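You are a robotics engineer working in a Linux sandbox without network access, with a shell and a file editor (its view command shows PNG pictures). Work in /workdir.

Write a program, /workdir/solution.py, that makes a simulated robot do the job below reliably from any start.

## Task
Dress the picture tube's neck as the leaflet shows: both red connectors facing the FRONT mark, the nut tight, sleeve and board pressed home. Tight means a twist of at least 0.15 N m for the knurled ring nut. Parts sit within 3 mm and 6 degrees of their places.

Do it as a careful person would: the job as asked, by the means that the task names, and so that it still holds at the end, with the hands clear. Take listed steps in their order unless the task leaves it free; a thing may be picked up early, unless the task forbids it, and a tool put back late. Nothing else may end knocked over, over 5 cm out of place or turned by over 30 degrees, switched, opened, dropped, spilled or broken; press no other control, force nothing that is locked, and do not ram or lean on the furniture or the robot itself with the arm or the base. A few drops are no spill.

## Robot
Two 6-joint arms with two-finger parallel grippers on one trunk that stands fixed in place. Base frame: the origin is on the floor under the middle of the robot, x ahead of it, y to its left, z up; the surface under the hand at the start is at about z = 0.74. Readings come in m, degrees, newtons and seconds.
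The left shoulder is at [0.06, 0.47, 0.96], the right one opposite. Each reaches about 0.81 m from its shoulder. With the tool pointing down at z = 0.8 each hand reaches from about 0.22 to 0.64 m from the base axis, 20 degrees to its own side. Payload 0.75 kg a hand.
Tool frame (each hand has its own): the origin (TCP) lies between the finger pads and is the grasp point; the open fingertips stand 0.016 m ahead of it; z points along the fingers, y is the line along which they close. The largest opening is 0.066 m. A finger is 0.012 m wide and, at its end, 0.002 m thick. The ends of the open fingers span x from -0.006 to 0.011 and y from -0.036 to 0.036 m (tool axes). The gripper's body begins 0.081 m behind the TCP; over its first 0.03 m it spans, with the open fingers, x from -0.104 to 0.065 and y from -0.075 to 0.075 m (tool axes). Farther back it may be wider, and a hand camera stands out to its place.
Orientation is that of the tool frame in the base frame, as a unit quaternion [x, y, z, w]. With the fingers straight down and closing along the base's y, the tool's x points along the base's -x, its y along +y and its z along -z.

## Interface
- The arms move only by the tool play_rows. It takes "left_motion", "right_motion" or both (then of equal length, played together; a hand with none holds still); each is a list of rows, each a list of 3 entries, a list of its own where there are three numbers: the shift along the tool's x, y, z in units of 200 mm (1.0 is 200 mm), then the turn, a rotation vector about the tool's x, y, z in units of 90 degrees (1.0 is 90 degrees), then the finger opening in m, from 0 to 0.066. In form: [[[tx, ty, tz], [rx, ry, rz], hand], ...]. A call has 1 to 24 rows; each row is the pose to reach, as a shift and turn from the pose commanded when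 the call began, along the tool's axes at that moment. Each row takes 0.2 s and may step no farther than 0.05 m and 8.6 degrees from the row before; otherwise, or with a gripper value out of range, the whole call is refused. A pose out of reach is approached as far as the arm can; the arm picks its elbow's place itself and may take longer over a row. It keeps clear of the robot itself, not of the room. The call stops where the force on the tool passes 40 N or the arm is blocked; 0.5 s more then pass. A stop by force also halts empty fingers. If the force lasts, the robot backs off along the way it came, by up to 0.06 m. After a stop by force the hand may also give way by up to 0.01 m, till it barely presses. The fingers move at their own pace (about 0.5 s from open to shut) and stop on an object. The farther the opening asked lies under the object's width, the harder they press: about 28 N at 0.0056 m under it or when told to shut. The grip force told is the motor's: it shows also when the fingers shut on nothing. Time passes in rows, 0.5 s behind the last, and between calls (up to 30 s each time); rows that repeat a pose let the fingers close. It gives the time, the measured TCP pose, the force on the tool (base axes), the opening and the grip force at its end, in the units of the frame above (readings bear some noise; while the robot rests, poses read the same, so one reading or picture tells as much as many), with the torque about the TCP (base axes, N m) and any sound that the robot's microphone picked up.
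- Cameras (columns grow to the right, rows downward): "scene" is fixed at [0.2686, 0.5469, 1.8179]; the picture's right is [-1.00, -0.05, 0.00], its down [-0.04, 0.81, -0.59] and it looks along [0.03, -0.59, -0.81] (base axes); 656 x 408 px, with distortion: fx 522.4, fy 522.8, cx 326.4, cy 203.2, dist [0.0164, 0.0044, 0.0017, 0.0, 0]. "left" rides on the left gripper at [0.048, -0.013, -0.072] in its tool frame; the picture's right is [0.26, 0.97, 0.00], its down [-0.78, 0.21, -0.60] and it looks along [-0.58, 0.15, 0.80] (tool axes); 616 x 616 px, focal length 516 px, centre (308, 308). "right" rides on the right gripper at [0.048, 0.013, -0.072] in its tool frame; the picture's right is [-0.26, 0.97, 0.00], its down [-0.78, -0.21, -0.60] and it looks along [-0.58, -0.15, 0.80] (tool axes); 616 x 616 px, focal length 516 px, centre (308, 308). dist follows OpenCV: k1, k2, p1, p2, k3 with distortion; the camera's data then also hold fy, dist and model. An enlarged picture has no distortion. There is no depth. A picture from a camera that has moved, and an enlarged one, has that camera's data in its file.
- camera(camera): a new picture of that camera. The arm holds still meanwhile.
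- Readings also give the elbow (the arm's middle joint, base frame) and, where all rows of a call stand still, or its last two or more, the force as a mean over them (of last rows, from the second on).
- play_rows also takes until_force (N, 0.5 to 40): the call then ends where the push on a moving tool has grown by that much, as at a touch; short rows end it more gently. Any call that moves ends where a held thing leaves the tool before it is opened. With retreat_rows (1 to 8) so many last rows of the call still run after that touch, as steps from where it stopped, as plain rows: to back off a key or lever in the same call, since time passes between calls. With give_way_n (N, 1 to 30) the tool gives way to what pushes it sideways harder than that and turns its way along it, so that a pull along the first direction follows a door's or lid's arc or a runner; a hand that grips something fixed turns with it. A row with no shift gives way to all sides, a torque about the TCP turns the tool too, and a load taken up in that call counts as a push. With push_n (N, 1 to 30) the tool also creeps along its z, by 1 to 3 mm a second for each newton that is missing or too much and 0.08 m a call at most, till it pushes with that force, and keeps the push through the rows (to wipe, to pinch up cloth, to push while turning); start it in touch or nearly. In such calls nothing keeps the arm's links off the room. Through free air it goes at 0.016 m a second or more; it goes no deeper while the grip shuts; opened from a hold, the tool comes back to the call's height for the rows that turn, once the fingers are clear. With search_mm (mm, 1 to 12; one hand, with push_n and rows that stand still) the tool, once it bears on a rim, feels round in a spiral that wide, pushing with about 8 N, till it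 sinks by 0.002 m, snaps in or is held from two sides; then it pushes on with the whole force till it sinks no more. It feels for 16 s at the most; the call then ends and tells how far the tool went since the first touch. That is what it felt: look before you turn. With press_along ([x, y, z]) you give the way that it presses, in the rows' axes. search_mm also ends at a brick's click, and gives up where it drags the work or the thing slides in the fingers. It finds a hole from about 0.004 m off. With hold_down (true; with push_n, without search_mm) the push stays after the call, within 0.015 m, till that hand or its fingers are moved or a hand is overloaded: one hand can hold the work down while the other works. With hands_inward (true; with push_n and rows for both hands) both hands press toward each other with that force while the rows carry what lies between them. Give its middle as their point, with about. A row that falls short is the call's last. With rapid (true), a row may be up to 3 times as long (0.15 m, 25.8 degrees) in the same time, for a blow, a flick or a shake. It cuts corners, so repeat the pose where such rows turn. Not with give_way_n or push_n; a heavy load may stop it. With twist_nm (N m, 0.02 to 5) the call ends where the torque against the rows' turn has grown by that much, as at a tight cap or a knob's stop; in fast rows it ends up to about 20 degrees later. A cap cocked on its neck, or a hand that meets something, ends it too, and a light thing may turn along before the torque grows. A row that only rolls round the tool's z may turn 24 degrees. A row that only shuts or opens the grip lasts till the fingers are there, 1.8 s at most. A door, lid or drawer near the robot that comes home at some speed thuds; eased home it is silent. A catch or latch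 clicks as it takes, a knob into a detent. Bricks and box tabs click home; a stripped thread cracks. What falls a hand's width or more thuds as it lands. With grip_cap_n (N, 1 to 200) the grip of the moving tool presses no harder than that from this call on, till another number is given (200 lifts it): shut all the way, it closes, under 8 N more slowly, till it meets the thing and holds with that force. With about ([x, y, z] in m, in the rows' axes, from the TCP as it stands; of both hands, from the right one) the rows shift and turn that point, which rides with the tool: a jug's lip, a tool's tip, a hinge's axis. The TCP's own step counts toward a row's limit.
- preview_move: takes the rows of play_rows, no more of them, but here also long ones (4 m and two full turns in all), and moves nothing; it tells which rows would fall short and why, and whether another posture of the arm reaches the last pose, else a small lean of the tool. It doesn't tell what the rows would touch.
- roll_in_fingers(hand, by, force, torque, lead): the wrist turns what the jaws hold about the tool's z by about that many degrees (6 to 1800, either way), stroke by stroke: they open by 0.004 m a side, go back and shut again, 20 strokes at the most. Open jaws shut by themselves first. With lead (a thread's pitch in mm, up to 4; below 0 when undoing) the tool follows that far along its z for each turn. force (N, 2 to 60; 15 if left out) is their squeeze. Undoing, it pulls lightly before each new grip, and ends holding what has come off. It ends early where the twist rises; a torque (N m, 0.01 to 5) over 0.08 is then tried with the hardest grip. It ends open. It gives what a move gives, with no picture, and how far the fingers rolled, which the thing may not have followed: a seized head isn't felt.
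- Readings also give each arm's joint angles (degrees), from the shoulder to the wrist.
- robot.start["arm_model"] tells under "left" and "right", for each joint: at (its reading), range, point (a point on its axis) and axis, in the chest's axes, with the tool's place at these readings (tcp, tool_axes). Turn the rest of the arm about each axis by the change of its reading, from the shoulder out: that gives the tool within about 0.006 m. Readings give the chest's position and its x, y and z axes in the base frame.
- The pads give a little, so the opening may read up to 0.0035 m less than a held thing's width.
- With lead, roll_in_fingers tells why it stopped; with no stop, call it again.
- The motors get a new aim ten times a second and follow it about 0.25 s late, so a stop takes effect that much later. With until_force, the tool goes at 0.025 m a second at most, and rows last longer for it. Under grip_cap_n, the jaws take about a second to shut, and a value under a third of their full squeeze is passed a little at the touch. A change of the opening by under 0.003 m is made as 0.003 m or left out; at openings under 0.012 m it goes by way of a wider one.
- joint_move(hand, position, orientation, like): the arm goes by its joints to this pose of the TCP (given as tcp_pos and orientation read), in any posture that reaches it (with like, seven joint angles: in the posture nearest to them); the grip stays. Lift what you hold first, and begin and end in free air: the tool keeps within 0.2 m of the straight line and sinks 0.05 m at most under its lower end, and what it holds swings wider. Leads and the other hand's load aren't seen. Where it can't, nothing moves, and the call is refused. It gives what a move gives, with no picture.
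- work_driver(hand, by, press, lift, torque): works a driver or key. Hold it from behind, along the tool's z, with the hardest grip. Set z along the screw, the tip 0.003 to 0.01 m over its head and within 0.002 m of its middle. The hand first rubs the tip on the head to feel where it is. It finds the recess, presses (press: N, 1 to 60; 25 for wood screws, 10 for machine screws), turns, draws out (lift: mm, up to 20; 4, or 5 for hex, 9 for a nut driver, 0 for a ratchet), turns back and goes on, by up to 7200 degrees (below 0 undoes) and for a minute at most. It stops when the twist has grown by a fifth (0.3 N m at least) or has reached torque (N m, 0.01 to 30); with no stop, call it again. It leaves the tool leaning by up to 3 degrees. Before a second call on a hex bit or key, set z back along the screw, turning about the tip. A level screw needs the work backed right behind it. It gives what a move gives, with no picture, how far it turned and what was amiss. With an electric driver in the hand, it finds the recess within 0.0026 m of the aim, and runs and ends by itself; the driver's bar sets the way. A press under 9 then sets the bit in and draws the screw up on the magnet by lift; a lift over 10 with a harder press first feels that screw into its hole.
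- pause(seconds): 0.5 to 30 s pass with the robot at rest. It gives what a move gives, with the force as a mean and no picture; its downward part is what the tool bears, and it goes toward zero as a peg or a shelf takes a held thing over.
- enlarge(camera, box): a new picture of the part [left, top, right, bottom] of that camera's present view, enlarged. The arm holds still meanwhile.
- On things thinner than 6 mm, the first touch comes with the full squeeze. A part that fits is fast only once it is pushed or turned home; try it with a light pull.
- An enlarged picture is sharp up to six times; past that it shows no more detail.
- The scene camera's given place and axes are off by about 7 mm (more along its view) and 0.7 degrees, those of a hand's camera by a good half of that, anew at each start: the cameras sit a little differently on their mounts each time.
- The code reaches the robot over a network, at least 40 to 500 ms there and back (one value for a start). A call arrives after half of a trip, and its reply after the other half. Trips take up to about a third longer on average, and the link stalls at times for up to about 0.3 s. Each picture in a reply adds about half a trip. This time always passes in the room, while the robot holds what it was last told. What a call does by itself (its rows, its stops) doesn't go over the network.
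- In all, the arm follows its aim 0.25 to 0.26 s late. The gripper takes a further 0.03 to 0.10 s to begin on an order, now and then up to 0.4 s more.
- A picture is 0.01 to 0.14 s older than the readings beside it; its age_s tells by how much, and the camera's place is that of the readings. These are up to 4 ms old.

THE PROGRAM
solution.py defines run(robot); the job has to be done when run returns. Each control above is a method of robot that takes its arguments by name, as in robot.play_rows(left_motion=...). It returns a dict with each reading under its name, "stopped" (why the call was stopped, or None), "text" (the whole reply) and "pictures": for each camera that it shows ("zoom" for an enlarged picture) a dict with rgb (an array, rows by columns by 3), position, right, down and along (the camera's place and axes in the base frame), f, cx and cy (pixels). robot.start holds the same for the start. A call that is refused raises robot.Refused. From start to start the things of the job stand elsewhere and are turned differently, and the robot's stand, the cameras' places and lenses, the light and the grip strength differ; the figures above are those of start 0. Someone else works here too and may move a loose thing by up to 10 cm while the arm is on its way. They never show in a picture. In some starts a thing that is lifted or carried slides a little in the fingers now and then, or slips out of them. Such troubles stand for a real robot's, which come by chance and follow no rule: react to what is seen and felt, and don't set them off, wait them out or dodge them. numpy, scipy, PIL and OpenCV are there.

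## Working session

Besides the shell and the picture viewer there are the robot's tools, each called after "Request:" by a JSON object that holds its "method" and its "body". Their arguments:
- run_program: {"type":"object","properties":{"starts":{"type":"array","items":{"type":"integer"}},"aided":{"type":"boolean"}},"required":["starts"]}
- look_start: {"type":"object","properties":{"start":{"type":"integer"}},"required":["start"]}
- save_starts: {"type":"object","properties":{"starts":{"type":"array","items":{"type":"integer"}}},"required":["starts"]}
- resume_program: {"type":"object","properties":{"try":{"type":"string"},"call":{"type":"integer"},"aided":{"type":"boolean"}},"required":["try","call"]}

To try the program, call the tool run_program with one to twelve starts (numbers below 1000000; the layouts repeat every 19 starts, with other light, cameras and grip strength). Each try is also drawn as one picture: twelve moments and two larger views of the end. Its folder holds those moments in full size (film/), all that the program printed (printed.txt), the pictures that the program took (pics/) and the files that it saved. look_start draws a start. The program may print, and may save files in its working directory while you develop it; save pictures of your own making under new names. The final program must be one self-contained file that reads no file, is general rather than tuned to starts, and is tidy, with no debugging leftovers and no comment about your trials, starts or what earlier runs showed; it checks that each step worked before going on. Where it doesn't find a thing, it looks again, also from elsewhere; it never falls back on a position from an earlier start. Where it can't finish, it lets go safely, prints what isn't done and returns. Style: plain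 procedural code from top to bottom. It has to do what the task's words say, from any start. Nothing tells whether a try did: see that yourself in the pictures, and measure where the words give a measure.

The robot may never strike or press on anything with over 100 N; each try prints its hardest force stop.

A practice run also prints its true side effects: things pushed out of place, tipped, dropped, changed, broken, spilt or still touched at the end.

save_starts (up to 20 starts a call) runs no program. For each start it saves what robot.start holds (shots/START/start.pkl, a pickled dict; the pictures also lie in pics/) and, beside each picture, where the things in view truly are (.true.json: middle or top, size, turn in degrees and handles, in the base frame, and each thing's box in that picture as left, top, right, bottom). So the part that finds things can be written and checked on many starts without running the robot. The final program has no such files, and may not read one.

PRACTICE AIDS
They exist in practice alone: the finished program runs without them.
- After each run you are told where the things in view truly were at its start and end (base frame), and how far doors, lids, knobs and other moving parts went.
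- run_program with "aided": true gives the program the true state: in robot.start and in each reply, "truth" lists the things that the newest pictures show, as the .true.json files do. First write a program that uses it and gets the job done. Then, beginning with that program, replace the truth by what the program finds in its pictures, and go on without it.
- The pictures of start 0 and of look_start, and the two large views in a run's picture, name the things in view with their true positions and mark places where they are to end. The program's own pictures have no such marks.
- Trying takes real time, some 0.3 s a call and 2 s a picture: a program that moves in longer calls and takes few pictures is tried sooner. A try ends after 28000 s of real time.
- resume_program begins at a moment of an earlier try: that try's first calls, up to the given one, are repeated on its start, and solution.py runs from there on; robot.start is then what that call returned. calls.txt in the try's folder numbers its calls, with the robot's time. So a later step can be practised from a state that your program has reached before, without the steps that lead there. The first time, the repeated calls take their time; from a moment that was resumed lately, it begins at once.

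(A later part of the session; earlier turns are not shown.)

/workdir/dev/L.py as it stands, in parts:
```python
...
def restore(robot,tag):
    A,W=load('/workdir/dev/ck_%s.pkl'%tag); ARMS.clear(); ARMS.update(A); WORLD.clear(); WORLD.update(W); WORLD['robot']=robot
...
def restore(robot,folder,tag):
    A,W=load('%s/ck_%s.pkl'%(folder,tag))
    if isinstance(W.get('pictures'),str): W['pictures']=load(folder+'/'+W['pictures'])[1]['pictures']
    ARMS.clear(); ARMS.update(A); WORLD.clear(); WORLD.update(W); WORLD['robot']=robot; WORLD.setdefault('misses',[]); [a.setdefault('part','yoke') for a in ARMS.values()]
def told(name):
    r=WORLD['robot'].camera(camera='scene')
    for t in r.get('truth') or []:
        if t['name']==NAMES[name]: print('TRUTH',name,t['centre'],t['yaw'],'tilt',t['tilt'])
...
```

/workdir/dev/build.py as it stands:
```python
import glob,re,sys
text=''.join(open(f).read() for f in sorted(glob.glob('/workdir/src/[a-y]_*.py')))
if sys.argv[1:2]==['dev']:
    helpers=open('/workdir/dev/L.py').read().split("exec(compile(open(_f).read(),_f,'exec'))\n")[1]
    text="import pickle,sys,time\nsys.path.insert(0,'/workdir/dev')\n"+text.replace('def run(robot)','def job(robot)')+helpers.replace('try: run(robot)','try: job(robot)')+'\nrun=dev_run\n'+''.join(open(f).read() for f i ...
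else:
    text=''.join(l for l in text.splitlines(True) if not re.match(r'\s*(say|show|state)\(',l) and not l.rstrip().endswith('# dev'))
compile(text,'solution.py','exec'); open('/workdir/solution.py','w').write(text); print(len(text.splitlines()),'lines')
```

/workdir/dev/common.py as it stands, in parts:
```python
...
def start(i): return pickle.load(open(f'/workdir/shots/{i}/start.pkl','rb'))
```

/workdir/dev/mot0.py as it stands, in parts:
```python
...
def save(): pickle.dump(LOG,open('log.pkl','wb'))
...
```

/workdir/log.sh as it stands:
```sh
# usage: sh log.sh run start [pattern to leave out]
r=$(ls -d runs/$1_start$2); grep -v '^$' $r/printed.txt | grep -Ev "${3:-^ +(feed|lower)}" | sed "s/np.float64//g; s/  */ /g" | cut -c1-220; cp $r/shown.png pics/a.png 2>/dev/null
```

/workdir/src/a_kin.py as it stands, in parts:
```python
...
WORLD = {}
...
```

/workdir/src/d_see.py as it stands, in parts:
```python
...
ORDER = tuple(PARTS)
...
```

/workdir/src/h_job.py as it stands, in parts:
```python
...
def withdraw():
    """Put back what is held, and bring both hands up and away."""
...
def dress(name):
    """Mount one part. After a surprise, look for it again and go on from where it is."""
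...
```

```bash
cd /workdir; cat > dev/x9.py <<'EOF'
CASES={2264.7:('049_start3','down_yoke',None),1926.1:('049_start0','down_yoke',None),1100.2:('040_start49','trouble1',1),378.6:('050_start85','trouble1',1),437.8:('050_start44','trouble1',1),
 1298.2:('050_start42','trouble5',1),887.2:('046_start85','trouble3',1),770.9:('046_start42','trouble2',1),818.3:('046_start44','trouble2',1)}
def job(robot):
    t=min(CASES,key=lambda t:abs(t-robot.start['time'])); folder,tag,count=CASES[t]
    restore(robot,'/workdir/runs/'+folder,tag); print('RESUMED',folder,tag,WORLD['done'],list(WORLD['loose']))
    todo=[n for n in ORDER if n not in WORLD['done']][:count]
    if count: WORLD['loose'].pop(todo[0],None) if False else None
    try:
        for k,name in enumerate(todo):
            if count and k==0:
                withdraw(); WORLD['loose'].pop(name,None)
            dress(name); WORLD['done'].append(name); told(name)
        print('The part is dressed')
    except (RuntimeError,LookupError,robot.Refused) as e: print('Stopped',e)
    withdraw()
EOF
python3 dev/build.py dev dev/x9.py
```

```text
1757 lines
```

Request:
{"method": "resume_program", "body": {"try": "050_start85", "call": 225, "aided": true}}

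```text
start 85: the program ran to its end; ended at 634 s after 141 calls; force stops 0; side effects: none; picture: runs/053_start85/film.png
truly, at the start (base frame, m): deflection yoke middle [0.408, -0.02, 0.763], turned -96.0 degrees; purity ring middle [0.419, -0.448, 0.76], turned -77.0 degrees; four-pole ring middle [0.424, -0.314, 0.76], turned -112.0 degrees; six-pole ring middle [0.421, -0.381, 0.76], turned -87.0 degrees; magnet sleeve middle [0.548, 0.138, 0.756], turned 15.0 degrees; knurled ring nut middle [0.269, -0.279, 0.745], turned -39.0 degrees; neck board middle [0.282, 0.008, 0.754], turned -121.0 degrees; peg board middle [0.425, -0.381, 0.752], turned -92.0 degrees
truly, at the end (base frame, m): deflection yoke middle [0.408, -0.16, 0.856], turned -91.0 degrees; purity ring middle [0.405, -0.16, 0.891], turned -90.0 degrees; four-pole ring middle [0.424, -0.314, 0.76], turned -112.0 degrees; six-pole ring middle [0.421, -0.381, 0.76], turned -87.0 degrees; magnet sleeve middle [0.408, -0.16, 0.896], turned 15.0 degrees; neck board middle [0.282, 0.008, 0.754], turned -121.0 degrees; peg board middle [0.425, -0.381, 0.752], turned -92.0 degrees
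```

Request:
{"method": "resume_program", "body": {"try": "050_start44", "call": 258, "aided": true}}

```text
start 44: the program ran to its end; ended at 886 s after 221 calls; force stops 0; side effects: none; picture: runs/054_start44/film.png
truly, at the start (base frame, m): deflection yoke middle [0.624, 0.373, 0.763], turned 158.0 degrees; purity ring middle [0.569, -0.315, 0.76], turned -73.0 degrees; four-pole ring middle [0.564, -0.181, 0.76], turned -108.0 degrees; six-pole ring middle [0.566, -0.248, 0.76], turned -83.0 degrees; magnet sleeve middle [0.539, 0.119, 0.756], turned -86.0 degrees; knurled ring nut middle [0.437, -0.211, 0.745], turned -77.0 degrees; neck board middle [0.382, 0.114, 0.754], turned -132.0 degrees
truly, at the end (base frame, m): deflection yoke middle [0.459, -0.011, 0.856], turned -89.0 degrees; purity ring middle [0.455, -0.01, 0.891], turned -90.0 degrees; four-pole ring middle [0.567, -0.179, 0.76], turned -107.0 degrees; six-pole ring middle [0.571, -0.245, 0.76], turned -85.0 degrees; magnet sleeve middle [0.458, -0.01, 0.896], turned -35.0 degrees; neck board middle [0.382, 0.114, 0.754], turned -132.0 degrees
```

Request:
{"method": "resume_program", "body": {"try": "040_start49", "call": 651, "aided": true}}

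```text
start 49: the program ran to its end; ended at 1690 s after 275 calls; force stops 0; side effects: none; picture: runs/055_start49/film.png
truly, at the start (base frame, m): deflection yoke middle [0.505, 0.081, 0.763], turned 83.0 degrees; purity ring middle [0.551, -0.428, 0.76], turned -69.0 degrees; four-pole ring middle [0.538, -0.294, 0.76], turned -104.0 degrees; six-pole ring middle [0.544, -0.361, 0.76], turned -79.0 degrees; magnet sleeve middle [0.545, 0.245, 0.756], turned -61.0 degrees; knurled ring nut middle [0.523, -0.206, 0.745], turned 29.0 degrees; neck board middle [0.366, 0.072, 0.754], turned -131.0 degrees
truly, at the end (base frame, m): deflection yoke middle [0.509, -0.059, 0.856], turned -90.0 degrees; purity ring middle [0.505, -0.06, 0.891], turned -91.0 degrees; four-pole ring middle [0.505, -0.06, 0.895], turned -89.0 degrees; six-pole ring middle [0.505, -0.06, 0.899], turned -89.0 degrees; magnet sleeve middle [0.508, -0.06, 0.896], turned -54.0 degrees; knurled ring nut middle [0.508, -0.06, 0.907], turned -31.0 degrees; neck board middle [0.508, -0.06, 0.949], turned -90.0 degrees
```

```bash
cd /workdir; ls runs | tail -5; tail -5 solution.py
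```

```text
052_start7
052_start9
053_start85
054_start44
055_start49
                withdraw(); WORLD['loose'].pop(name,None)
            dress(name); WORLD['done'].append(name); told(name)
        print('The part is dressed')
    except (RuntimeError,LookupError,robot.Refused) as e: print('Stopped',e)
    withdraw()
```

Request:
{"method": "resume_program", "body": {"try": "050_start42", "call": 678, "aided": true}}

```text
start 42: the program ran to its end; ended at 1715 s after 179 calls; force stops 0; side effects: none; picture: runs/056_start42/film.png
truly, at the start (base frame, m): deflection yoke middle [0.581, 0.093, 0.763], turned 124.0 degrees; purity ring middle [0.503, -0.33, 0.76], turned -95.0 degrees; four-pole ring middle [0.549, -0.205, 0.76], turned -130.0 degrees; six-pole ring middle [0.526, -0.268, 0.76], turned -105.0 degrees; magnet sleeve middle [0.482, 0.218, 0.756], turned -32.0 degrees; knurled ring nut middle [0.3, -0.16, 0.745], turned -156.0 degrees; neck board middle [0.291, 0.196, 0.754], turned -118.0 degrees
truly, at the end (base frame, m): deflection yoke middle [0.458, -0.011, 0.856], turned -89.0 degrees; purity ring middle [0.455, -0.01, 0.891], turned -89.0 degrees; four-pole ring middle [0.454, -0.01, 0.895], turned -90.0 degrees; six-pole ring middle [0.343, -0.178, 0.78], turned -135.0 degrees; magnet sleeve middle [0.458, -0.01, 0.896], turned -15.0 degrees; knurled ring nut middle [0.3, -0.16, 0.745], turned -156.0 degrees; neck board middle [0.291, 0.196, 0.754], turned -118.0 degrees
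```

Request:
{"method": "resume_program", "body": {"try": "046_start85", "call": 505, "aided": true}}

```text
start 85: the program ran to its end; ended at 1158 s after 142 calls; force stops 0; side effects: none; picture: runs/057_start85/film.png
truly, at the start (base frame, m): deflection yoke middle [0.408, -0.02, 0.763], turned -96.0 degrees; purity ring middle [0.419, -0.448, 0.76], turned -77.0 degrees; four-pole ring middle [0.424, -0.314, 0.76], turned -112.0 degrees; six-pole ring middle [0.421, -0.381, 0.76], turned -87.0 degrees; magnet sleeve middle [0.548, 0.138, 0.756], turned 15.0 degrees; knurled ring nut middle [0.269, -0.279, 0.745], turned -39.0 degrees; neck board middle [0.282, 0.008, 0.754], turned -121.0 degrees; peg board middle [0.425, -0.381, 0.752], turned -92.0 degrees
truly, at the end (base frame, m): deflection yoke middle [0.407, -0.161, 0.856], turned -90.0 degrees; purity ring middle [0.404, -0.16, 0.891], turned -90.0 degrees; four-pole ring middle [0.405, -0.16, 0.895], turned 87.0 degrees; six-pole ring middle [0.405, -0.16, 0.899], turned -90.0 degrees; magnet sleeve middle [0.408, -0.16, 0.896], turned 16.0 degrees; neck board middle [0.282, 0.008, 0.754], turned -121.0 degrees; peg board middle [0.429, -0.381, 0.752], turned -93.0 degrees
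```

Request:
{"method": "resume_program", "body": {"try": "046_start42", "call": 406, "aided": true}}

```text
start 42: the program ran to its end; ended at 1182 s after 198 calls; force stops 0; side effects: none; picture: runs/058_start42/film.png
truly, at the start (base frame, m): deflection yoke middle [0.581, 0.093, 0.763], turned 124.0 degrees; purity ring middle [0.503, -0.33, 0.76], turned -95.0 degrees; four-pole ring middle [0.549, -0.205, 0.76], turned -130.0 degrees; six-pole ring middle [0.526, -0.268, 0.76], turned -105.0 degrees; magnet sleeve middle [0.482, 0.218, 0.756], turned -32.0 degrees; knurled ring nut middle [0.3, -0.16, 0.745], turned -156.0 degrees; neck board middle [0.291, 0.196, 0.754], turned -118.0 degrees
truly, at the end (base frame, m): deflection yoke middle [0.458, -0.011, 0.856], turned -90.0 degrees; purity ring middle [0.455, -0.01, 0.891], turned -89.0 degrees; four-pole ring middle [0.455, -0.01, 0.895], turned -89.0 degrees; six-pole ring middle [0.528, -0.267, 0.76], turned -106.0 degrees; magnet sleeve middle [0.458, -0.01, 0.896], turned -13.0 degrees; knurled ring nut middle [0.3, -0.16, 0.745], turned -156.0 degrees; neck board middle [0.291, 0.196, 0.754], turned -118.0 degrees
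```

Request:
{"method": "resume_program", "body": {"try": "046_start44", "call": 465, "aided": true}}

```text
start 44: the program ran to its end; ended at 1079 s after 135 calls; force stops 0; side effects: none; picture: runs/059_start44/film.png
truly, at the start (base frame, m): deflection yoke middle [0.624, 0.373, 0.763], turned 158.0 degrees; purity ring middle [0.569, -0.315, 0.76], turned -73.0 degrees; four-pole ring middle [0.564, -0.181, 0.76], turned -108.0 degrees; six-pole ring middle [0.566, -0.248, 0.76], turned -83.0 degrees; magnet sleeve middle [0.539, 0.119, 0.756], turned -86.0 degrees; knurled ring nut middle [0.437, -0.211, 0.745], turned -77.0 degrees; neck board middle [0.382, 0.114, 0.754], turned -132.0 degrees
truly, at the end (base frame, m): deflection yoke middle [0.459, -0.011, 0.856], turned -90.0 degrees; purity ring middle [0.454, -0.01, 0.891], turned -90.0 degrees; four-pole ring middle [0.455, -0.011, 0.895], turned -90.0 degrees; six-pole ring middle [0.454, -0.01, 0.899], turned -90.0 degrees; magnet sleeve middle [0.458, -0.01, 0.896], turned -35.0 degrees; neck board middle [0.382, 0.114, 0.754], turned -132.0 degrees
```

Request:
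{"method": "resume_program", "body": {"try": "049_start3", "call": 1031, "aided": true}}

```text
start 3: the program ran to its end; ended at 4903 s after 1146 calls; force stops 0; side effects: none; picture: runs/060_start3/film.png
truly, at the start (base frame, m): deflection yoke middle [0.427, 0.082, 0.763], turned -113.0 degrees; purity ring middle [0.489, -0.356, 0.76], turned -70.0 degrees; four-pole ring middle [0.477, -0.223, 0.76], turned -105.0 degrees; six-pole ring middle [0.483, -0.29, 0.76], turned -80.0 degrees; magnet sleeve middle [0.548, 0.209, 0.756], turned -115.0 degrees; knurled ring nut middle [0.394, -0.205, 0.745], turned 6.0 degrees; neck board middle [0.259, 0.154, 0.754], turned 12.0 degrees
truly, at the end (base frame, m): deflection yoke middle [0.408, -0.059, 0.856], turned -88.0 degrees; purity ring middle [0.405, -0.06, 0.891], turned -90.0 degrees; four-pole ring middle [0.404, -0.06, 0.895], turned -89.0 degrees; six-pole ring middle [0.404, -0.06, 0.899], turned -90.0 degrees; magnet sleeve middle [0.408, -0.06, 0.896], turned -87.0 degrees; knurled ring nut middle [0.408, -0.06, 0.907], turned -25.0 degrees; neck board middle [0.222, 0.07, 0.759], turned 42.0 degrees
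```

```bash
cd /workdir; sh log.sh 060 3 'settle|feed|lower' | awk '/CHECKPOINT|RESUMED|Look|Stopp|stray| or |stand up|TRUTH|TROUBLE|leg|found board|on neck board/' | tail -70
```

```text
leg sleeve left lean 28 turn 290 cost 22 None
TRUTH sleeve [0.408, -0.06, 0.896] -87.0 tilt 0
leg orange ring right lean 0 turn 180 cost 3 None
TRUTH orange ring [0.405, -0.06, 0.891] -90.0 tilt 0
leg blue ring right lean 0 turn 180 cost 3 None
TRUTH blue ring [0.404, -0.06, 0.895] -89.0 tilt 0
leg green ring right lean 0 turn 180 cost 3 None
TRUTH green ring [0.404, -0.06, 0.899] -90.0 tilt 0
leg nut right lean 0 turn 270 cost 8 None
TRUTH nut [0.408, -0.06, 0.907] -25.0 tilt 0
leg board right lean 35 turn 180 cost 37 None
Looking again: the board is not where it was.
TROUBLE ['dress', 'fetch', 'pick', 'inspect']
CHECKPOINT trouble2 3509.3
TRUTH board [0.222, 0.07, 0.759] 42.0 tilt 46
#60stray board [0.215 0.081 0.739] votes 0.8 [0.2275 0.0656 0.7488] tilt 48 agree 0.47
leg board right lean 35 turn 180 cost 62 [ 0.34 -0.23 0.7389]
Looking again: the board is not where it was.
TROUBLE ['dress', 'fetch', 'pick', 'inspect']
CHECKPOINT trouble3 3676.2
TRUTH board [0.222, 0.07, 0.759] 42.0 tilt 46
#62stray board [ 0.463 -0.047 0.748] votes 0.5 [ 0.4798 -0.0336 0.7792] tilt 10 agree 0.06
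 or [('upturned board', 0.1)]
#63stray board [0.395 0.097 0.739] votes 0.3 [0.375 0.077 0.7269] tilt 0 agree 0.00
 or [('upturned board', 0.1), ('upturned board', 0.06)]
#64 on neck board [2.1 2.4 9.6] [0.9 0.1 1.4] agree 0.07
Looking again: the board is not to be seen on the neck.
TROUBLE ['dress', 'find_again', 'on_neck']
CHECKPOINT trouble4 3897.7
TRUTH board [0.222, 0.07, 0.759] 42.0 tilt 46
#65stray board [0.217 0.079 0.739] votes 1.6 [0.2276 0.0656 0.7494] tilt 48 agree 0.44
leg board right lean 35 turn 180 cost 62 [ 0.34 -0.23 0.7389]
leg board right lean 35 turn 200 cost 149 [ 0.34 -0.23 0.7389]
Looking again: the board is not where it was.
TROUBLE ['dress', 'fetch', 'pick', 'inspect']
CHECKPOINT trouble5 4079.3
TRUTH board [0.222, 0.07, 0.759] 42.0 tilt 46
#69stray board [ 0.467 -0.047 0.739] votes 0.4 [ 0.4817 -0.0577 0.7265] tilt 20 agree 0.05
 or [('upturned board', 0.09)]
#70stray board [ 0.605 -0.199 0.739] votes 0.2 [ 0.596 -0.1877 0.7286] tilt 21 agree 0.08
 or [('upturned board', 0.09), ('upturned board', 0.18)]
#71 on neck board [-0.5 0.5 10.9] [ 0.1 -0.4 0.9] agree 0.06
Looking again: the board is not to be seen on the neck.
TROUBLE ['dress', 'find_again', 'on_neck']
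CHECKPOINT trouble6 4308.8
TRUTH board [0.222, 0.07, 0.759] 42.0 tilt 46
#72stray board [0.217 0.079 0.739] votes 1.3 [0.2276 0.0657 0.749 ] tilt 47 agree 0.43
leg board right lean 35 turn 180 cost 62 [ 0.34 -0.23 0.7389]
leg board right lean 42 turn 200 cost 148 [ 0.34 -0.23 0.7389]
Looking again: the board is not where it was.
TROUBLE ['dress', 'fetch', 'pick', 'inspect']
CHECKPOINT trouble7 4485.1
TRUTH board [0.222, 0.07, 0.759] 42.0 tilt 46
#75stray board [ 0.463 -0.047 0.748] votes 0.5 [ 0.4768 -0.0328 0.7819] tilt 22 agree 0.07
 or [('upturned board', 0.1)]
#76stray board [0.393 0.095 0.739] votes 0.3 [0.373 0.0728 0.7191] tilt 21 agree 0.02
 or [('upturned board', 0.1), ('upturned board', 0.06)]
#77 on neck board [-0.6 0.2 11.2] [-0.4 -0.2 0.5] agree 0.06
Looking again: the board is not to be seen on the neck.
TROUBLE ['dress', 'find_again', 'on_neck']
CHECKPOINT trouble8 4712.1
TRUTH board [0.222, 0.07, 0.759] 42.0 tilt 46
#78stray board [0.217 0.079 0.739] votes 1.4 [0.2277 0.0656 0.7492] tilt 48 agree 0.46
leg board right lean 35 turn 180 cost 62 [ 0.34 -0.23 0.7389]
leg board right lean 42 turn 200 cost 201 [ 0.34 -0.23 0.7389]
Looking again: the board is not where it was.
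TROUBLE ['dress', 'fetch', 'pick', 'inspect']
CHECKPOINT trouble9 4886.4
TRUTH board [0.222, 0.07, 0.759] 42.0 tilt 46
Stopped the board could not be mounted
```

```bash
cd /workdir; sh log.sh 046 85 'settle|feed|lower' | awk '/CHECKPOINT|RESUMED|Look|Stopp|stray| or |stand up|TRUTH|TROUBLE|leg|on neck/' | tail -40
```

```text
leg orange ring right lean 0 turn 190 cost 37 [ 0.52 -0.32 0.7392]
leg orange ring right lean 0 turn 180 cost 0 None
#37 on neck orange ring [-0.4 -0.2 0.5] [-0.1 -0.2 -0.3] agree 0.49
CHECKPOINT orange 655.7
leg blue ring right lean 0 turn 330 cost 15 None
Looking again: TEST DROP from 0.10.
TROUBLE ['dress', 'fetch', 'pick', 'pick', 'm']
CHECKPOINT trouble2 683.1
TRUTH blue ring [0.36, -0.365, 0.742] 105.0 tilt 180
#42stray blue ring [ 0.361 -0.367 0.739] votes 9.7 [ 0.3601 -0.3672 0.7388] tilt 0 agree 0.49
leg blue ring right lean 0 turn 160 cost 9 None
#49 on neck blue ring [-0.2 0.1 0.4] [-0. -0.2 -3.3] agree 0.52
CHECKPOINT blue 869.9
leg green ring right lean 0 turn 180 cost 0 None
Looking again: the green ring is not in the fingers.
TROUBLE ['dress', 'fetch', 'pick', 'pick', 'close_on', 'inspect_held']
CHECKPOINT trouble3 887.2
TRUTH green ring [0.416, -0.363, 0.76] -89.0 tilt 29
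#52stray green ring [ 0.417 -0.367 0.748] votes 4.8 [ 0.4169 -0.3674 0.7568] tilt 29 agree 0.44
leg green ring right lean 0 turn 210 cost 55 [ 0.52 -0.32 0.7392]
Looking again: the right hand has met something.
CHECKPOINT trouble4 1029.6
TRUTH green ring [0.418, -0.363, 0.76] -90.0 tilt 29
#55stray green ring [ 0.417 -0.367 0.757] votes 5.8 [ 0.4186 -0.3674 0.7566] tilt 28 agree 0.45
leg green ring right lean 0 turn 210 cost 54 [ 0.52 -0.32 0.7392]
Looking again: the right hand has met something.
CHECKPOINT trouble5 1166.6
TRUTH green ring [0.418, -0.362, 0.76] -90.0 tilt 29
#58stray green ring [ 0.419 -0.365 0.757] votes 4.7 [ 0.4198 -0.3659 0.7569] tilt 29 agree 0.51
leg green ring right lean 0 turn 210 cost 54 [ 0.52 -0.32 0.7392]
Looking again: the right hand has met something.
CHECKPOINT trouble6 1301.8
TRUTH green ring [0.423, -0.361, 0.76] -91.0 tilt 29
#61stray green ring [ 0.423 -0.365 0.757] votes 6.0 [ 0.4233 -0.3653 0.7576] tilt 28 agree 0.32
leg green ring right lean 0 turn 210 cost 53 [ 0.52 -0.32 0.7392]
Looking again: the right hand has met something.
CHECKPOINT trouble7 1438.0
TRUTH green ring [0.429, -0.359, 0.76] -91.0 tilt 29
#64stray green ring [ 0.433 -0.363 0.748] votes 4.8 [ 0.4309 -0.3633 0.7567] tilt 29 agree 0.38
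Stopped, because there is no free way to take the green ring to the neck. Not done: green ring, nut, board.
```

```bash
cd /workdir; sh log.sh 060 3 'settle|feed|lower' | sed -n '/TRUTH nut/,$p' | grep -E 'inspect|held|stray|leg' | head -30; python3 -c "
from PIL import Image
im=Image.open('/workdir/runs/060_start3/shown.png'); print(im.size)
w,h=im.size; im.crop((0,h-4*308,w,h)).resize((w*3//4,3*308)).save('/workdir/pics/a.png')"
```

```text
leg board right lean 35 turn 180 cost 37 None
#59 inspect board [-9.4 19.2 -0.5] -11.8 agree 0.15
TROUBLE ['dress', 'fetch', 'pick', 'inspect']
#60stray board [0.215 0.081 0.739] votes 0.8 [0.2275 0.0656 0.7488] tilt 48 agree 0.47
leg board right lean 35 turn 180 cost 62 [ 0.34 -0.23 0.7389]
#61 inspect board [ -9.1 10.8 -15.6] -1.0 agree 0.28
TROUBLE ['dress', 'fetch', 'pick', 'inspect']
#62stray board [ 0.463 -0.047 0.748] votes 0.5 [ 0.4798 -0.0336 0.7792] tilt 10 agree 0.06
#63stray board [0.395 0.097 0.739] votes 0.3 [0.375 0.077 0.7269] tilt 0 agree 0.00
#65stray board [0.217 0.079 0.739] votes 1.6 [0.2276 0.0656 0.7494] tilt 48 agree 0.44
leg board right lean 35 turn 180 cost 62 [ 0.34 -0.23 0.7389]
#66 inspect board [ -9.3 10.6 -15.6] -1.1 agree 0.29
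leg board right lean 35 turn 200 cost 149 [ 0.34 -0.23 0.7389]
#67 inspect board [ 11.4 -15.7 17.7] 7.2 agree 0.28
#68 inspect board [ 0.3 1.1 -1.2] -1.5 agree 0.19
TROUBLE ['dress', 'fetch', 'pick', 'inspect']
#69stray board [ 0.467 -0.047 0.739] votes 0.4 [ 0.4817 -0.0577 0.7265] tilt 20 agree 0.05
#70stray board [ 0.605 -0.199 0.739] votes 0.2 [ 0.596 -0.1877 0.7286] tilt 21 agree 0.08
#72stray board [0.217 0.079 0.739] votes 1.3 [0.2276 0.0657 0.749 ] tilt 47 agree 0.43
leg board right lean 35 turn 180 cost 62 [ 0.34 -0.23 0.7389]
#73 inspect board [ -9.4 10.6 -15.4] -0.9 agree 0.29
leg board right lean 42 turn 200 cost 148 [ 0.34 -0.23 0.7389]
#74 inspect board [ 8.7 -11.5 14.2] 1.9 agree 0.22
TROUBLE ['dress', 'fetch', 'pick', 'inspect']
#75stray board [ 0.463 -0.047 0.748] votes 0.5 [ 0.4768 -0.0328 0.7819] tilt 22 agree 0.07
#76stray board [0.393 0.095 0.739] votes 0.3 [0.373 0.0728 0.7191] tilt 21 agree 0.02
#78stray board [0.217 0.079 0.739] votes 1.4 [0.2277 0.0656 0.7492] tilt 48 agree 0.46
leg board right lean 35 turn 180 cost 62 [ 0.34 -0.23 0.7389]
#79 inspect board [-13.6 14.8 -22.3] -0.7 agree 0.32
leg board right lean 42 turn 200 cost 201 [ 0.34 -0.23 0.7389]
(2464, 3388)
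```

View /workdir/pics/a.png

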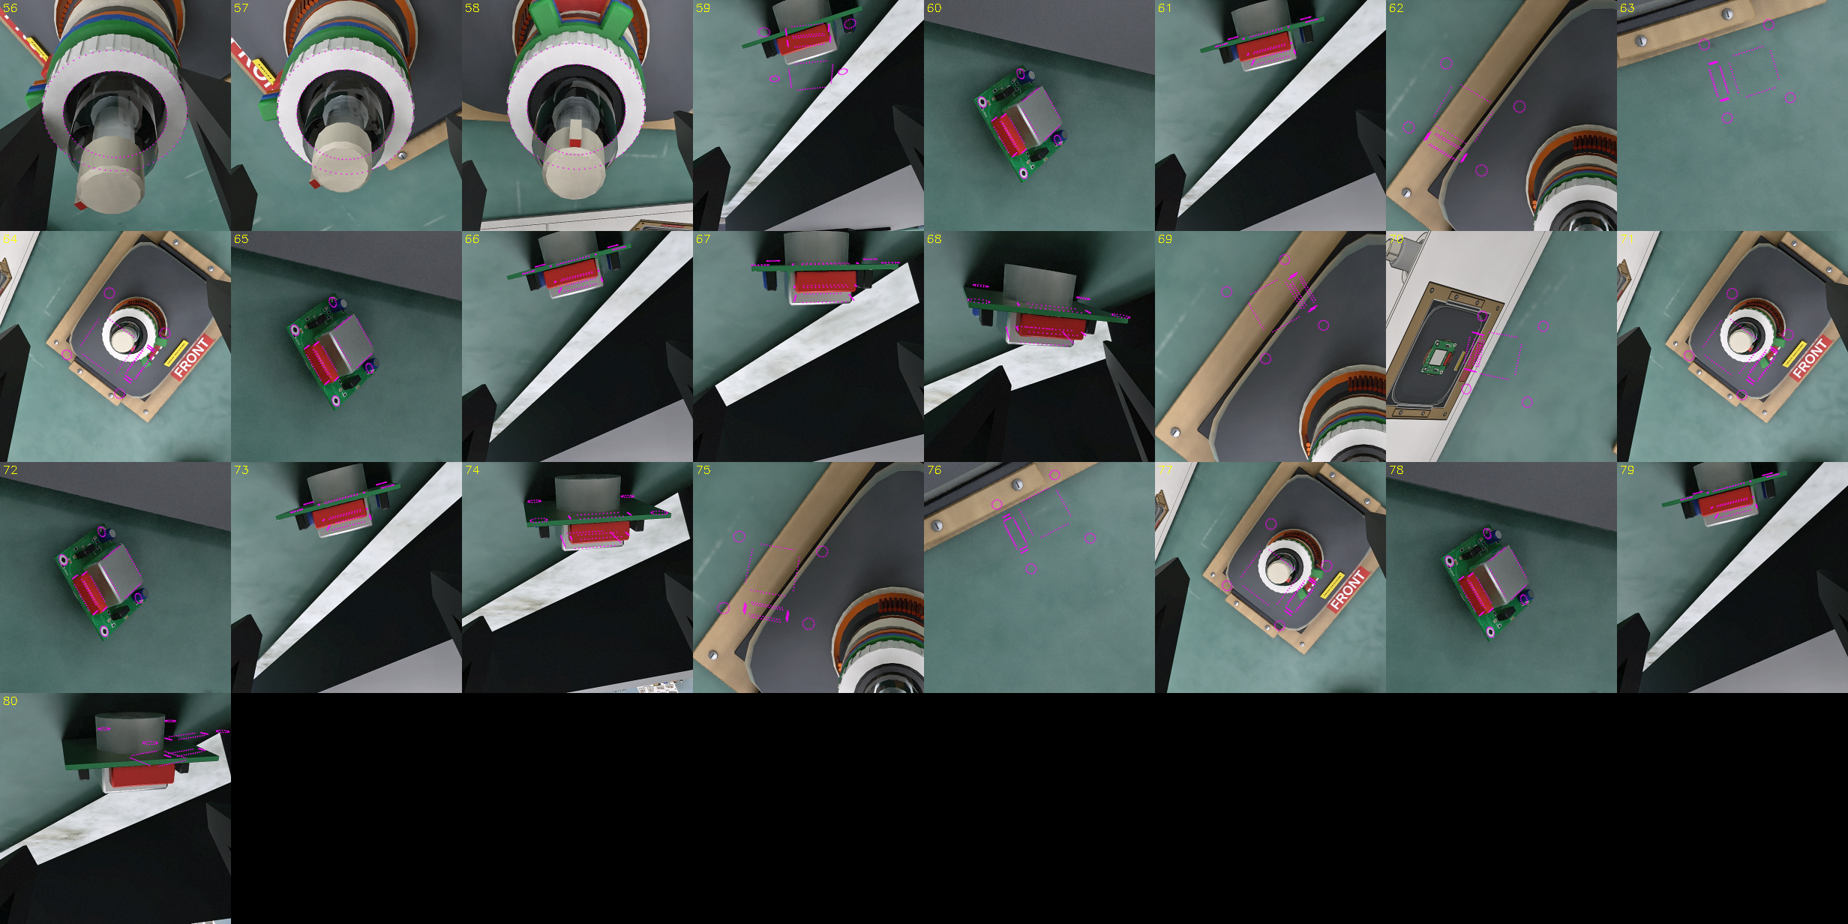

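```bash
cd /workdir; cp -r src dev/src_v8; python3 dev/build.py; cp solution.py dev/clean_v8.py; python3 -m pyflakes solution.py 2>&1 | head; grep -nE 'say\(|show\(|state\(|# dev|TRUTH|open\(|pickle|trouble|mounted\(' solution.py; python3 - <<'EOF'
import ast,re
src=open('/workdir/solution.py').read(); t=ast.parse(src)
names=[n.name for n in t.body if isinstance(n,ast.FunctionDef)]+[x.id for n in t.body if isinstance(n,ast.Assign) for tg in n.targets for x in ast.walk(tg) if isinstance(x,ast.Name)]
print('unused globals',[n for n in names if len(re.findall(r'\b'+n+r'\b',src))<2])
import builtins
glob=set(names)|set(dir(builtins))|{'np','cv2','itertools','block_diag','Rotation'}
for f in t.body:
    if isinstance(f,ast.FunctionDef):
        st={x.id for x in ast.walk(f) if isinstance(x,ast.Name) and isinstance(x.ctx,ast.Store)}|{a.arg for x in ast.walk(f) if isinstance(x,ast.arguments) for a in x.args+[y for y in (x.vararg,x.kwarg) if y]}|{x.name for x in ast.walk(f) if isinstance(x,(ast.FunctionDef,ast.ExceptHandler)) and x.name and x is not f}
        ld={x.id for x in ast.walk(f) if isinstance(x,ast.Name) and isinstance(x.ctx,ast.Load)}
        if st-ld-{'_'}: print(f.name,'unused',st-ld-{'_'})
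        if ld-st-glob: print(f.name,'UNDEFINED',ld-st-glob)
print(max(map(len,src.splitlines())), len(src.splitlines()))
EOF
grep -n '#' solution.py
```

```text
1611 lines
python3.13: No module named pyflakes
unused globals []
move UNDEFINED {'step', 'rest'}
151 1611
18:# ---------------------------------------------------------------- geometry and the arm's kinematics
154:# ---------------------------------------------------------------- moving and taking pictures
311:# ---------------------------------------------------------------- calibrating both arms from their own pictures
413:# ---------------------------------------------------------------- the parts, and finding them in pictures
414:# Each part's frame lies in the middle of its underside, x toward its front. Model sizes are in mm.
463:# In the leaflet's order. face: height of the face that is searched for; rests: its support's height over the mat;
464:# seat: its place under the top of the tube's cap; entry: where it meets an edge on the way there, and is past it;
465:# width, room, tips: the width gripped, the extra opening, and the height that the fingertips go down to;
466:# turns: the cost of a grip turned 0, 10, ... 180 degrees against the part; bands: colour, radii, and its worst and best share there.
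494:# The ways in which a part can lie after a fall, each in a frame on the mat; lies: the part's pose in that frame.
510:# Each colour with its white taken out, and how much white a highlight may add to it.
695:# ---------------------------------------------------------------- choosing grips that are in reach and clear of things
907:# ---------------------------------------------------------------- taking stock
1095:# ---------------------------------------------------------------- fine moves, taking a part and setting it down
1096:# A LookupError says that something is not where it was thought to be; the step then starts over with a new look.
1349:# ---------------------------------------------------------------- work at the neck
```

Request:
{"method": "run_program", "body": {"starts": [113,114,115,116,117,118,119,120,121,122,123,124], "aided": false}}

```text
start 113: the program ran to its end; ended at 1278 s after 738 calls; force stops 0; side effects: none; picture: runs/061_start113/film.png
truly, at the start (base frame, m): deflection yoke middle [0.336, 0.135, 0.763], turned 151.0 degrees; purity ring middle [0.46, -0.357, 0.76], turned -73.0 degrees; four-pole ring middle [0.455, -0.223, 0.76], turned -108.0 degrees; six-pole ring middle [0.457, -0.291, 0.76], turned -83.0 degrees; magnet sleeve middle [0.513, 0.193, 0.756], turned -89.0 degrees; knurled ring nut middle [0.356, -0.161, 0.745], turned -16.0 degrees; neck board middle [0.356, 0.277, 0.754], turned -104.0 degrees
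truly, at the end (base frame, m): deflection yoke middle [0.409, -0.011, 0.856], turned -89.0 degrees; purity ring middle [0.405, -0.01, 0.891], turned -90.0 degrees; four-pole ring middle [0.405, -0.011, 0.895], turned -90.0 degrees; six-pole ring middle [0.404, -0.01, 0.899], turned -90.0 degrees; magnet sleeve middle [0.408, -0.01, 0.896], turned -91.0 degrees; knurled ring nut middle [0.408, -0.01, 0.907], turned -89.0 degrees; neck board middle [0.408, -0.01, 0.949], turned -89.0 degrees; peg board middle [0.461, -0.29, 0.752], turned -88.0 degrees
Looking again: the board is not where it was.
The neck is dressed.

start 114: the program ran to its end; ended at 995 s after 560 calls; force stops 0; side effects: none; picture: runs/061_start114/film.png
truly, at the start (base frame, m): deflection yoke middle [0.312, 0.154, 0.763], turned -116.0 degrees; purity ring middle [0.368, -0.575, 0.76], turned -85.0 degrees; four-pole ring middle [0.39, -0.443, 0.76], turned -120.0 degrees; six-pole ring middle [0.379, -0.509, 0.76], turned -95.0 degrees; magnet sleeve middle [0.344, 0.028, 0.756], turned -104.0 degrees; knurled ring nut middle [0.333, -0.36, 0.745], turned 159.0 degrees; neck board middle [0.298, -0.062, 0.754], turned -143.0 degrees; leaflet middle [0.619, -0.295, 0.873], turned -110.0 degrees; peg board middle [0.382, -0.51, 0.752], turned -100.0 degrees
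truly, at the end (base frame, m): deflection yoke middle [0.359, -0.21, 0.856], turned -92.0 degrees; purity ring middle [0.355, -0.21, 0.891], turned -90.0 degrees; four-pole ring middle [0.355, -0.21, 0.895], turned -90.0 degrees; six-pole ring middle [0.355, -0.21, 0.899], turned -89.0 degrees; magnet sleeve middle [0.358, -0.21, 0.896], turned -104.0 degrees; knurled ring nut middle [0.358, -0.21, 0.907], turned 143.0 degrees; neck board middle [0.358, -0.21, 0.949], turned -90.0 degrees; peg board middle [0.383, -0.51, 0.752], turned -100.0 degrees
The neck is dressed.

start 115: the program ran to its end; ended at 1243 s after 692 calls; force stops 0; side effects: none; picture: runs/061_start115/film.png
truly, at the start (base frame, m): deflection yoke middle [0.529, 0.116, 0.763], turned -81.0 degrees; purity ring middle [0.447, -0.392, 0.76], turned -73.0 degrees; four-pole ring middle [0.443, -0.258, 0.76], turned -108.0 degrees; six-pole ring middle [0.445, -0.326, 0.76], turned -83.0 degrees; magnet sleeve middle [0.405, 0.221, 0.756], turned -120.0 degrees; knurled ring nut middle [0.317, -0.191, 0.745], turned 37.0 degrees; neck board middle [0.359, 0.118, 0.754], turned -157.0 degrees
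truly, at the end (base frame, m): deflection yoke middle [0.408, -0.061, 0.856], turned -89.0 degrees; purity ring middle [0.404, -0.06, 0.891], turned -91.0 degrees; four-pole ring middle [0.404, -0.06, 0.895], turned -89.0 degrees; six-pole ring middle [0.404, -0.06, 0.899], turned -88.0 degrees; magnet sleeve middle [0.408, -0.06, 0.896], turned -75.0 degrees; knurled ring nut middle [0.408, -0.06, 0.907], turned 24.0 degrees; neck board middle [0.408, -0.06, 0.949], turned -90.0 degrees; peg board middle [0.447, -0.324, 0.752], turned -89.0 degrees
The neck is dressed.

start 116: the program ran to its end; ended at 1160 s after 660 calls; force stops 0; side effects: none; picture: runs/061_start116/film.png
truly, at the start (base frame, m): deflection yoke middle [0.529, -0.083, 0.763], turned 114.0 degrees; purity ring middle [0.542, -0.503, 0.76], turned -51.0 degrees; four-pole ring middle [0.487, -0.381, 0.76], turned -86.0 degrees; six-pole ring middle [0.515, -0.443, 0.76], turned -61.0 degrees; magnet sleeve middle [0.441, 0.066, 0.756], turned -76.0 degrees; knurled ring nut middle [0.383, -0.359, 0.745], turned -124.0 degrees; neck board middle [0.355, 0.025, 0.754], turned -116.0 degrees; peg board middle [0.517, -0.441, 0.752], turned -66.0 degrees
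truly, at the end (base frame, m): deflection yoke middle [0.408, -0.159, 0.856], turned -91.0 degrees; purity ring middle [0.404, -0.16, 0.891], turned -90.0 degrees; four-pole ring middle [0.405, -0.16, 0.895], turned -91.0 degrees; six-pole ring middle [0.404, -0.16, 0.899], turned -92.0 degrees; magnet sleeve middle [0.408, -0.16, 0.896], turned -76.0 degrees; knurled ring nut middle [0.408, -0.16, 0.907], turned -140.0 degrees; neck board middle [0.408, -0.16, 0.949], turned -91.0 degrees; peg board middle [0.518, -0.441, 0.752], turned -66.0 degrees
Looking again: the right arm was stopped: stopped in row 6 (right hand): the held thing left the tool; the commanded pose is now the measured one.
The neck is dressed.

start 117: the program ran to its end; ended at 941 s after 609 calls; force stops 0; side effects: none; picture: runs/061_start117/film.png
truly, at the start (base frame, m): deflection yoke middle [0.427, 0.082, 0.763], turned -113.0 degrees; purity ring middle [0.489, -0.356, 0.76], turned -70.0 degrees; four-pole ring middle [0.477, -0.223, 0.76], turned -105.0 degrees; six-pole ring middle [0.483, -0.29, 0.76], turned -80.0 degrees; magnet sleeve middle [0.548, 0.209, 0.756], turned -115.0 degrees; knurled ring nut middle [0.394, -0.205, 0.745], turned 6.0 degrees; neck board middle [0.259, 0.154, 0.754], turned 12.0 degrees
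truly, at the end (base frame, m): deflection yoke middle [0.409, -0.061, 0.856], turned -89.0 degrees; purity ring middle [0.405, -0.06, 0.891], turned -90.0 degrees; four-pole ring middle [0.405, -0.06, 0.895], turned -90.0 degrees; six-pole ring middle [0.404, -0.06, 0.899], turned -90.0 degrees; magnet sleeve middle [0.408, -0.06, 0.896], turned -105.0 degrees; knurled ring nut middle [0.408, -0.06, 0.907], turned -41.0 degrees; neck board middle [0.408, -0.06, 0.949], turned -90.0 degrees
The neck is dressed.

start 118: the program ran to its end; ended at 1152 s after 741 calls; force stops 0; side effects: none; picture: runs/061_start118/film.png
truly, at the start (base frame, m): deflection yoke middle [0.581, 0.093, 0.763], turned 124.0 degrees; purity ring middle [0.503, -0.33, 0.76], turned -95.0 degrees; four-pole ring middle [0.55, -0.204, 0.76], turned -130.0 degrees; six-pole ring middle [0.526, -0.268, 0.76], turned -105.0 degrees; magnet sleeve middle [0.482, 0.218, 0.756], turned -32.0 degrees; knurled ring nut middle [0.3, -0.16, 0.745], turned -156.0 degrees; neck board middle [0.291, 0.197, 0.754], turned -118.0 degrees
truly, at the end (base frame, m): deflection yoke middle [0.458, -0.011, 0.856], turned -89.0 degrees; purity ring middle [0.455, -0.01, 0.891], turned -90.0 degrees; four-pole ring middle [0.455, -0.01, 0.895], turned -90.0 degrees; six-pole ring middle [0.455, -0.01, 0.899], turned -91.0 degrees; magnet sleeve middle [0.458, -0.01, 0.896], turned -13.0 degrees; knurled ring nut middle [0.458, -0.01, 0.907], turned -78.0 degrees; neck board middle [0.458, -0.01, 0.949], turned -89.0 degrees
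The neck is dressed.

start 119: the program ran to its end; ended at 1066 s after 647 calls; force stops 0; side effects: none; picture: runs/061_start119/film.png
truly, at the start (base frame, m): deflection yoke middle [0.478, -0.036, 0.763], turned -50.0 degrees; purity ring middle [0.442, -0.496, 0.76], turned -92.0 degrees; four-pole ring middle [0.482, -0.368, 0.76], turned -127.0 degrees; six-pole ring middle [0.462, -0.432, 0.76], turned -102.0 degrees; magnet sleeve middle [0.295, -0.016, 0.756], turned -78.0 degrees; knurled ring nut middle [0.288, -0.362, 0.745], turned -26.0 degrees; neck board middle [0.294, 0.068, 0.754], turned -141.0 degrees
truly, at the end (base frame, m): deflection yoke middle [0.358, -0.159, 0.856], turned -88.0 degrees; purity ring middle [0.355, -0.16, 0.891], turned -89.0 degrees; four-pole ring middle [0.354, -0.16, 0.895], turned -89.0 degrees; six-pole ring middle [0.355, -0.16, 0.899], turned -90.0 degrees; magnet sleeve middle [0.358, -0.16, 0.896], turned -78.0 degrees; knurled ring nut middle [0.358, -0.16, 0.907], turned -22.0 degrees; neck board middle [0.358, -0.16, 0.949], turned -89.0 degrees; peg board middle [0.465, -0.433, 0.752], turned -107.0 degrees
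Looking again: the nut is not where it was.
The neck is dressed.

start 120: the program ran to its end; ended at 1472 s after 800 calls; force stops 0; side effects: none; picture: runs/061_start120/film.png
truly, at the start (base frame, m): deflection yoke middle [0.624, 0.373, 0.763], turned 158.0 degrees; purity ring middle [0.569, -0.315, 0.76], turned -73.0 degrees; four-pole ring middle [0.564, -0.181, 0.76], turned -108.0 degrees; six-pole ring middle [0.566, -0.248, 0.76], turned -83.0 degrees; magnet sleeve middle [0.539, 0.119, 0.756], turned -86.0 degrees; knurled ring nut middle [0.437, -0.211, 0.745], turned -77.0 degrees; neck board middle [0.382, 0.114, 0.754], turned -132.0 degrees
truly, at the end (base frame, m): deflection yoke middle [0.459, -0.009, 0.856], turned -90.0 degrees; purity ring middle [0.455, -0.01, 0.891], turned -89.0 degrees; four-pole ring middle [0.455, -0.011, 0.895], turned -91.0 degrees; six-pole ring middle [0.455, -0.01, 0.899], turned -88.0 degrees; magnet sleeve middle [0.458, -0.01, 0.896], turned -36.0 degrees; knurled ring nut middle [0.458, -0.01, 0.907], turned -18.0 degrees; neck board middle [0.458, -0.01, 0.949], turned -89.0 degrees
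Looking again: the yoke is not where it was.
The neck is dressed.

start 121: the program ran to its end; ended at 1018 s after 628 calls; force stops 0; side effects: none; picture: runs/061_start121/film.png
truly, at the start (base frame, m): deflection yoke middle [0.525, -0.271, 0.763], turned -120.0 degrees; purity ring middle [0.243, -0.494, 0.76], turned -94.0 degrees; four-pole ring middle [0.287, -0.367, 0.76], turned -129.0 degrees; six-pole ring middle [0.265, -0.431, 0.76], turned -104.0 degrees; magnet sleeve middle [0.641, -0.153, 0.756], turned -154.0 degrees; knurled ring nut middle [0.232, -0.221, 0.745], turned 100.0 degrees; neck board middle [0.46, 0.088, 0.754], turned 155.0 degrees
truly, at the end (base frame, m): deflection yoke middle [0.388, -0.19, 0.856], turned -134.0 degrees; purity ring middle [0.385, -0.187, 0.891], turned -135.0 degrees; six-pole ring middle [0.385, -0.187, 0.899], turned -135.0 degrees; magnet sleeve middle [0.387, -0.19, 0.896], turned -137.0 degrees; knurled ring nut middle [0.387, -0.19, 0.907], turned 88.0 degrees; neck board middle [0.387, -0.19, 0.949], turned -136.0 degrees; peg board middle [0.268, -0.433, 0.752], turned -109.0 degrees; leaflet middle [0.598, -0.464, 0.873], turned -129.0 degrees
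Looking again: the sleeve is not where it was.
The neck is dressed.

start 122: the program ran to its end; ended at 954 s after 577 calls; force stops 0; side effects: none; picture: runs/061_start122/film.png
truly, at the start (base frame, m): deflection yoke middle [0.458, 0.033, 0.763], turned 67.0 degrees; purity ring middle [0.521, -0.446, 0.76], turned -69.0 degrees; four-pole ring middle [0.508, -0.313, 0.76], turned -104.0 degrees; six-pole ring middle [0.515, -0.38, 0.76], turned -79.0 degrees; magnet sleeve middle [0.516, 0.136, 0.756], turned -59.0 degrees; knurled ring nut middle [0.289, -0.265, 0.745], turned -4.0 degrees; neck board middle [0.267, -0.015, 0.754], turned -101.0 degrees
truly, at the end (base frame, m): deflection yoke middle [0.408, -0.16, 0.856], turned -91.0 degrees; purity ring middle [0.405, -0.16, 0.891], turned -90.0 degrees; four-pole ring middle [0.405, -0.16, 0.895], turned -90.0 degrees; six-pole ring middle [0.404, -0.16, 0.899], turned -90.0 degrees; magnet sleeve middle [0.408, -0.16, 0.896], turned -30.0 degrees; knurled ring nut middle [0.408, -0.16, 0.907], turned -21.0 degrees; neck board middle [0.408, -0.16, 0.949], turned -90.0 degrees; peg board middle [0.52, -0.379, 0.752], turned -84.0 degrees
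The neck is dressed.

start 123: the program ran to its end; ended at 902 s after 578 calls; force stops 0; side effects: none; picture: runs/061_start123/film.png
truly, at the start (base frame, m): deflection yoke middle [0.408, -0.02, 0.763], turned -96.0 degrees; purity ring middle [0.419, -0.448, 0.76], turned -77.0 degrees; four-pole ring middle [0.424, -0.314, 0.76], turned -112.0 degrees; six-pole ring middle [0.421, -0.381, 0.76], turned -87.0 degrees; magnet sleeve middle [0.548, 0.138, 0.756], turned 15.0 degrees; knurled ring nut middle [0.269, -0.279, 0.745], turned -39.0 degrees; neck board middle [0.282, 0.008, 0.754], turned -121.0 degrees; peg board middle [0.425, -0.381, 0.752], turned -92.0 degrees; leaflet middle [0.703, -0.261, 0.873], turned -95.0 degrees
truly, at the end (base frame, m): deflection yoke middle [0.409, -0.16, 0.856], turned -91.0 degrees; purity ring middle [0.404, -0.16, 0.891], turned -91.0 degrees; four-pole ring middle [0.405, -0.16, 0.895], turned -90.0 degrees; six-pole ring middle [0.404, -0.16, 0.899], turned -91.0 degrees; magnet sleeve middle [0.408, -0.16, 0.896], turned 17.0 degrees; knurled ring nut middle [0.408, -0.16, 0.907], turned -60.0 degrees; neck board middle [0.408, -0.16, 0.949], turned -91.0 degrees; peg board middle [0.425, -0.38, 0.752], turned -92.0 degrees
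The neck is dressed.

start 124: the program ran to its end; ended at 921 s after 594 calls; force stops 0; side effects: none; picture: runs/061_start124/film.png
truly, at the start (base frame, m): deflection yoke middle [0.482, -0.102, 0.763], turned 124.0 degrees; purity ring middle [0.368, -0.388, 0.76], turned -98.0 degrees; four-pole ring middle [0.419, -0.264, 0.76], turned -133.0 degrees; six-pole ring middle [0.393, -0.326, 0.76], turned -108.0 degrees; magnet sleeve middle [0.511, 0.055, 0.756], turned -116.0 degrees; knurled ring nut middle [0.268, -0.266, 0.745], turned 175.0 degrees; neck board middle [0.234, 0.044, 0.754], turned -119.0 degrees; peg board middle [0.396, -0.327, 0.752], turned -113.0 degrees
truly, at the end (base frame, m): deflection yoke middle [0.359, -0.06, 0.856], turned -90.0 degrees; purity ring middle [0.354, -0.06, 0.891], turned -90.0 degrees; four-pole ring middle [0.354, -0.06, 0.895], turned -91.0 degrees; six-pole ring middle [0.355, -0.06, 0.899], turned -92.0 degrees; magnet sleeve middle [0.358, -0.06, 0.896], turned -116.0 degrees; knurled ring nut middle [0.358, -0.06, 0.907], turned 160.0 degrees; neck board middle [0.358, -0.06, 0.949], turned -91.0 degrees; peg board middle [0.399, -0.327, 0.752], turned -112.0 degrees
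The neck is dressed.
```

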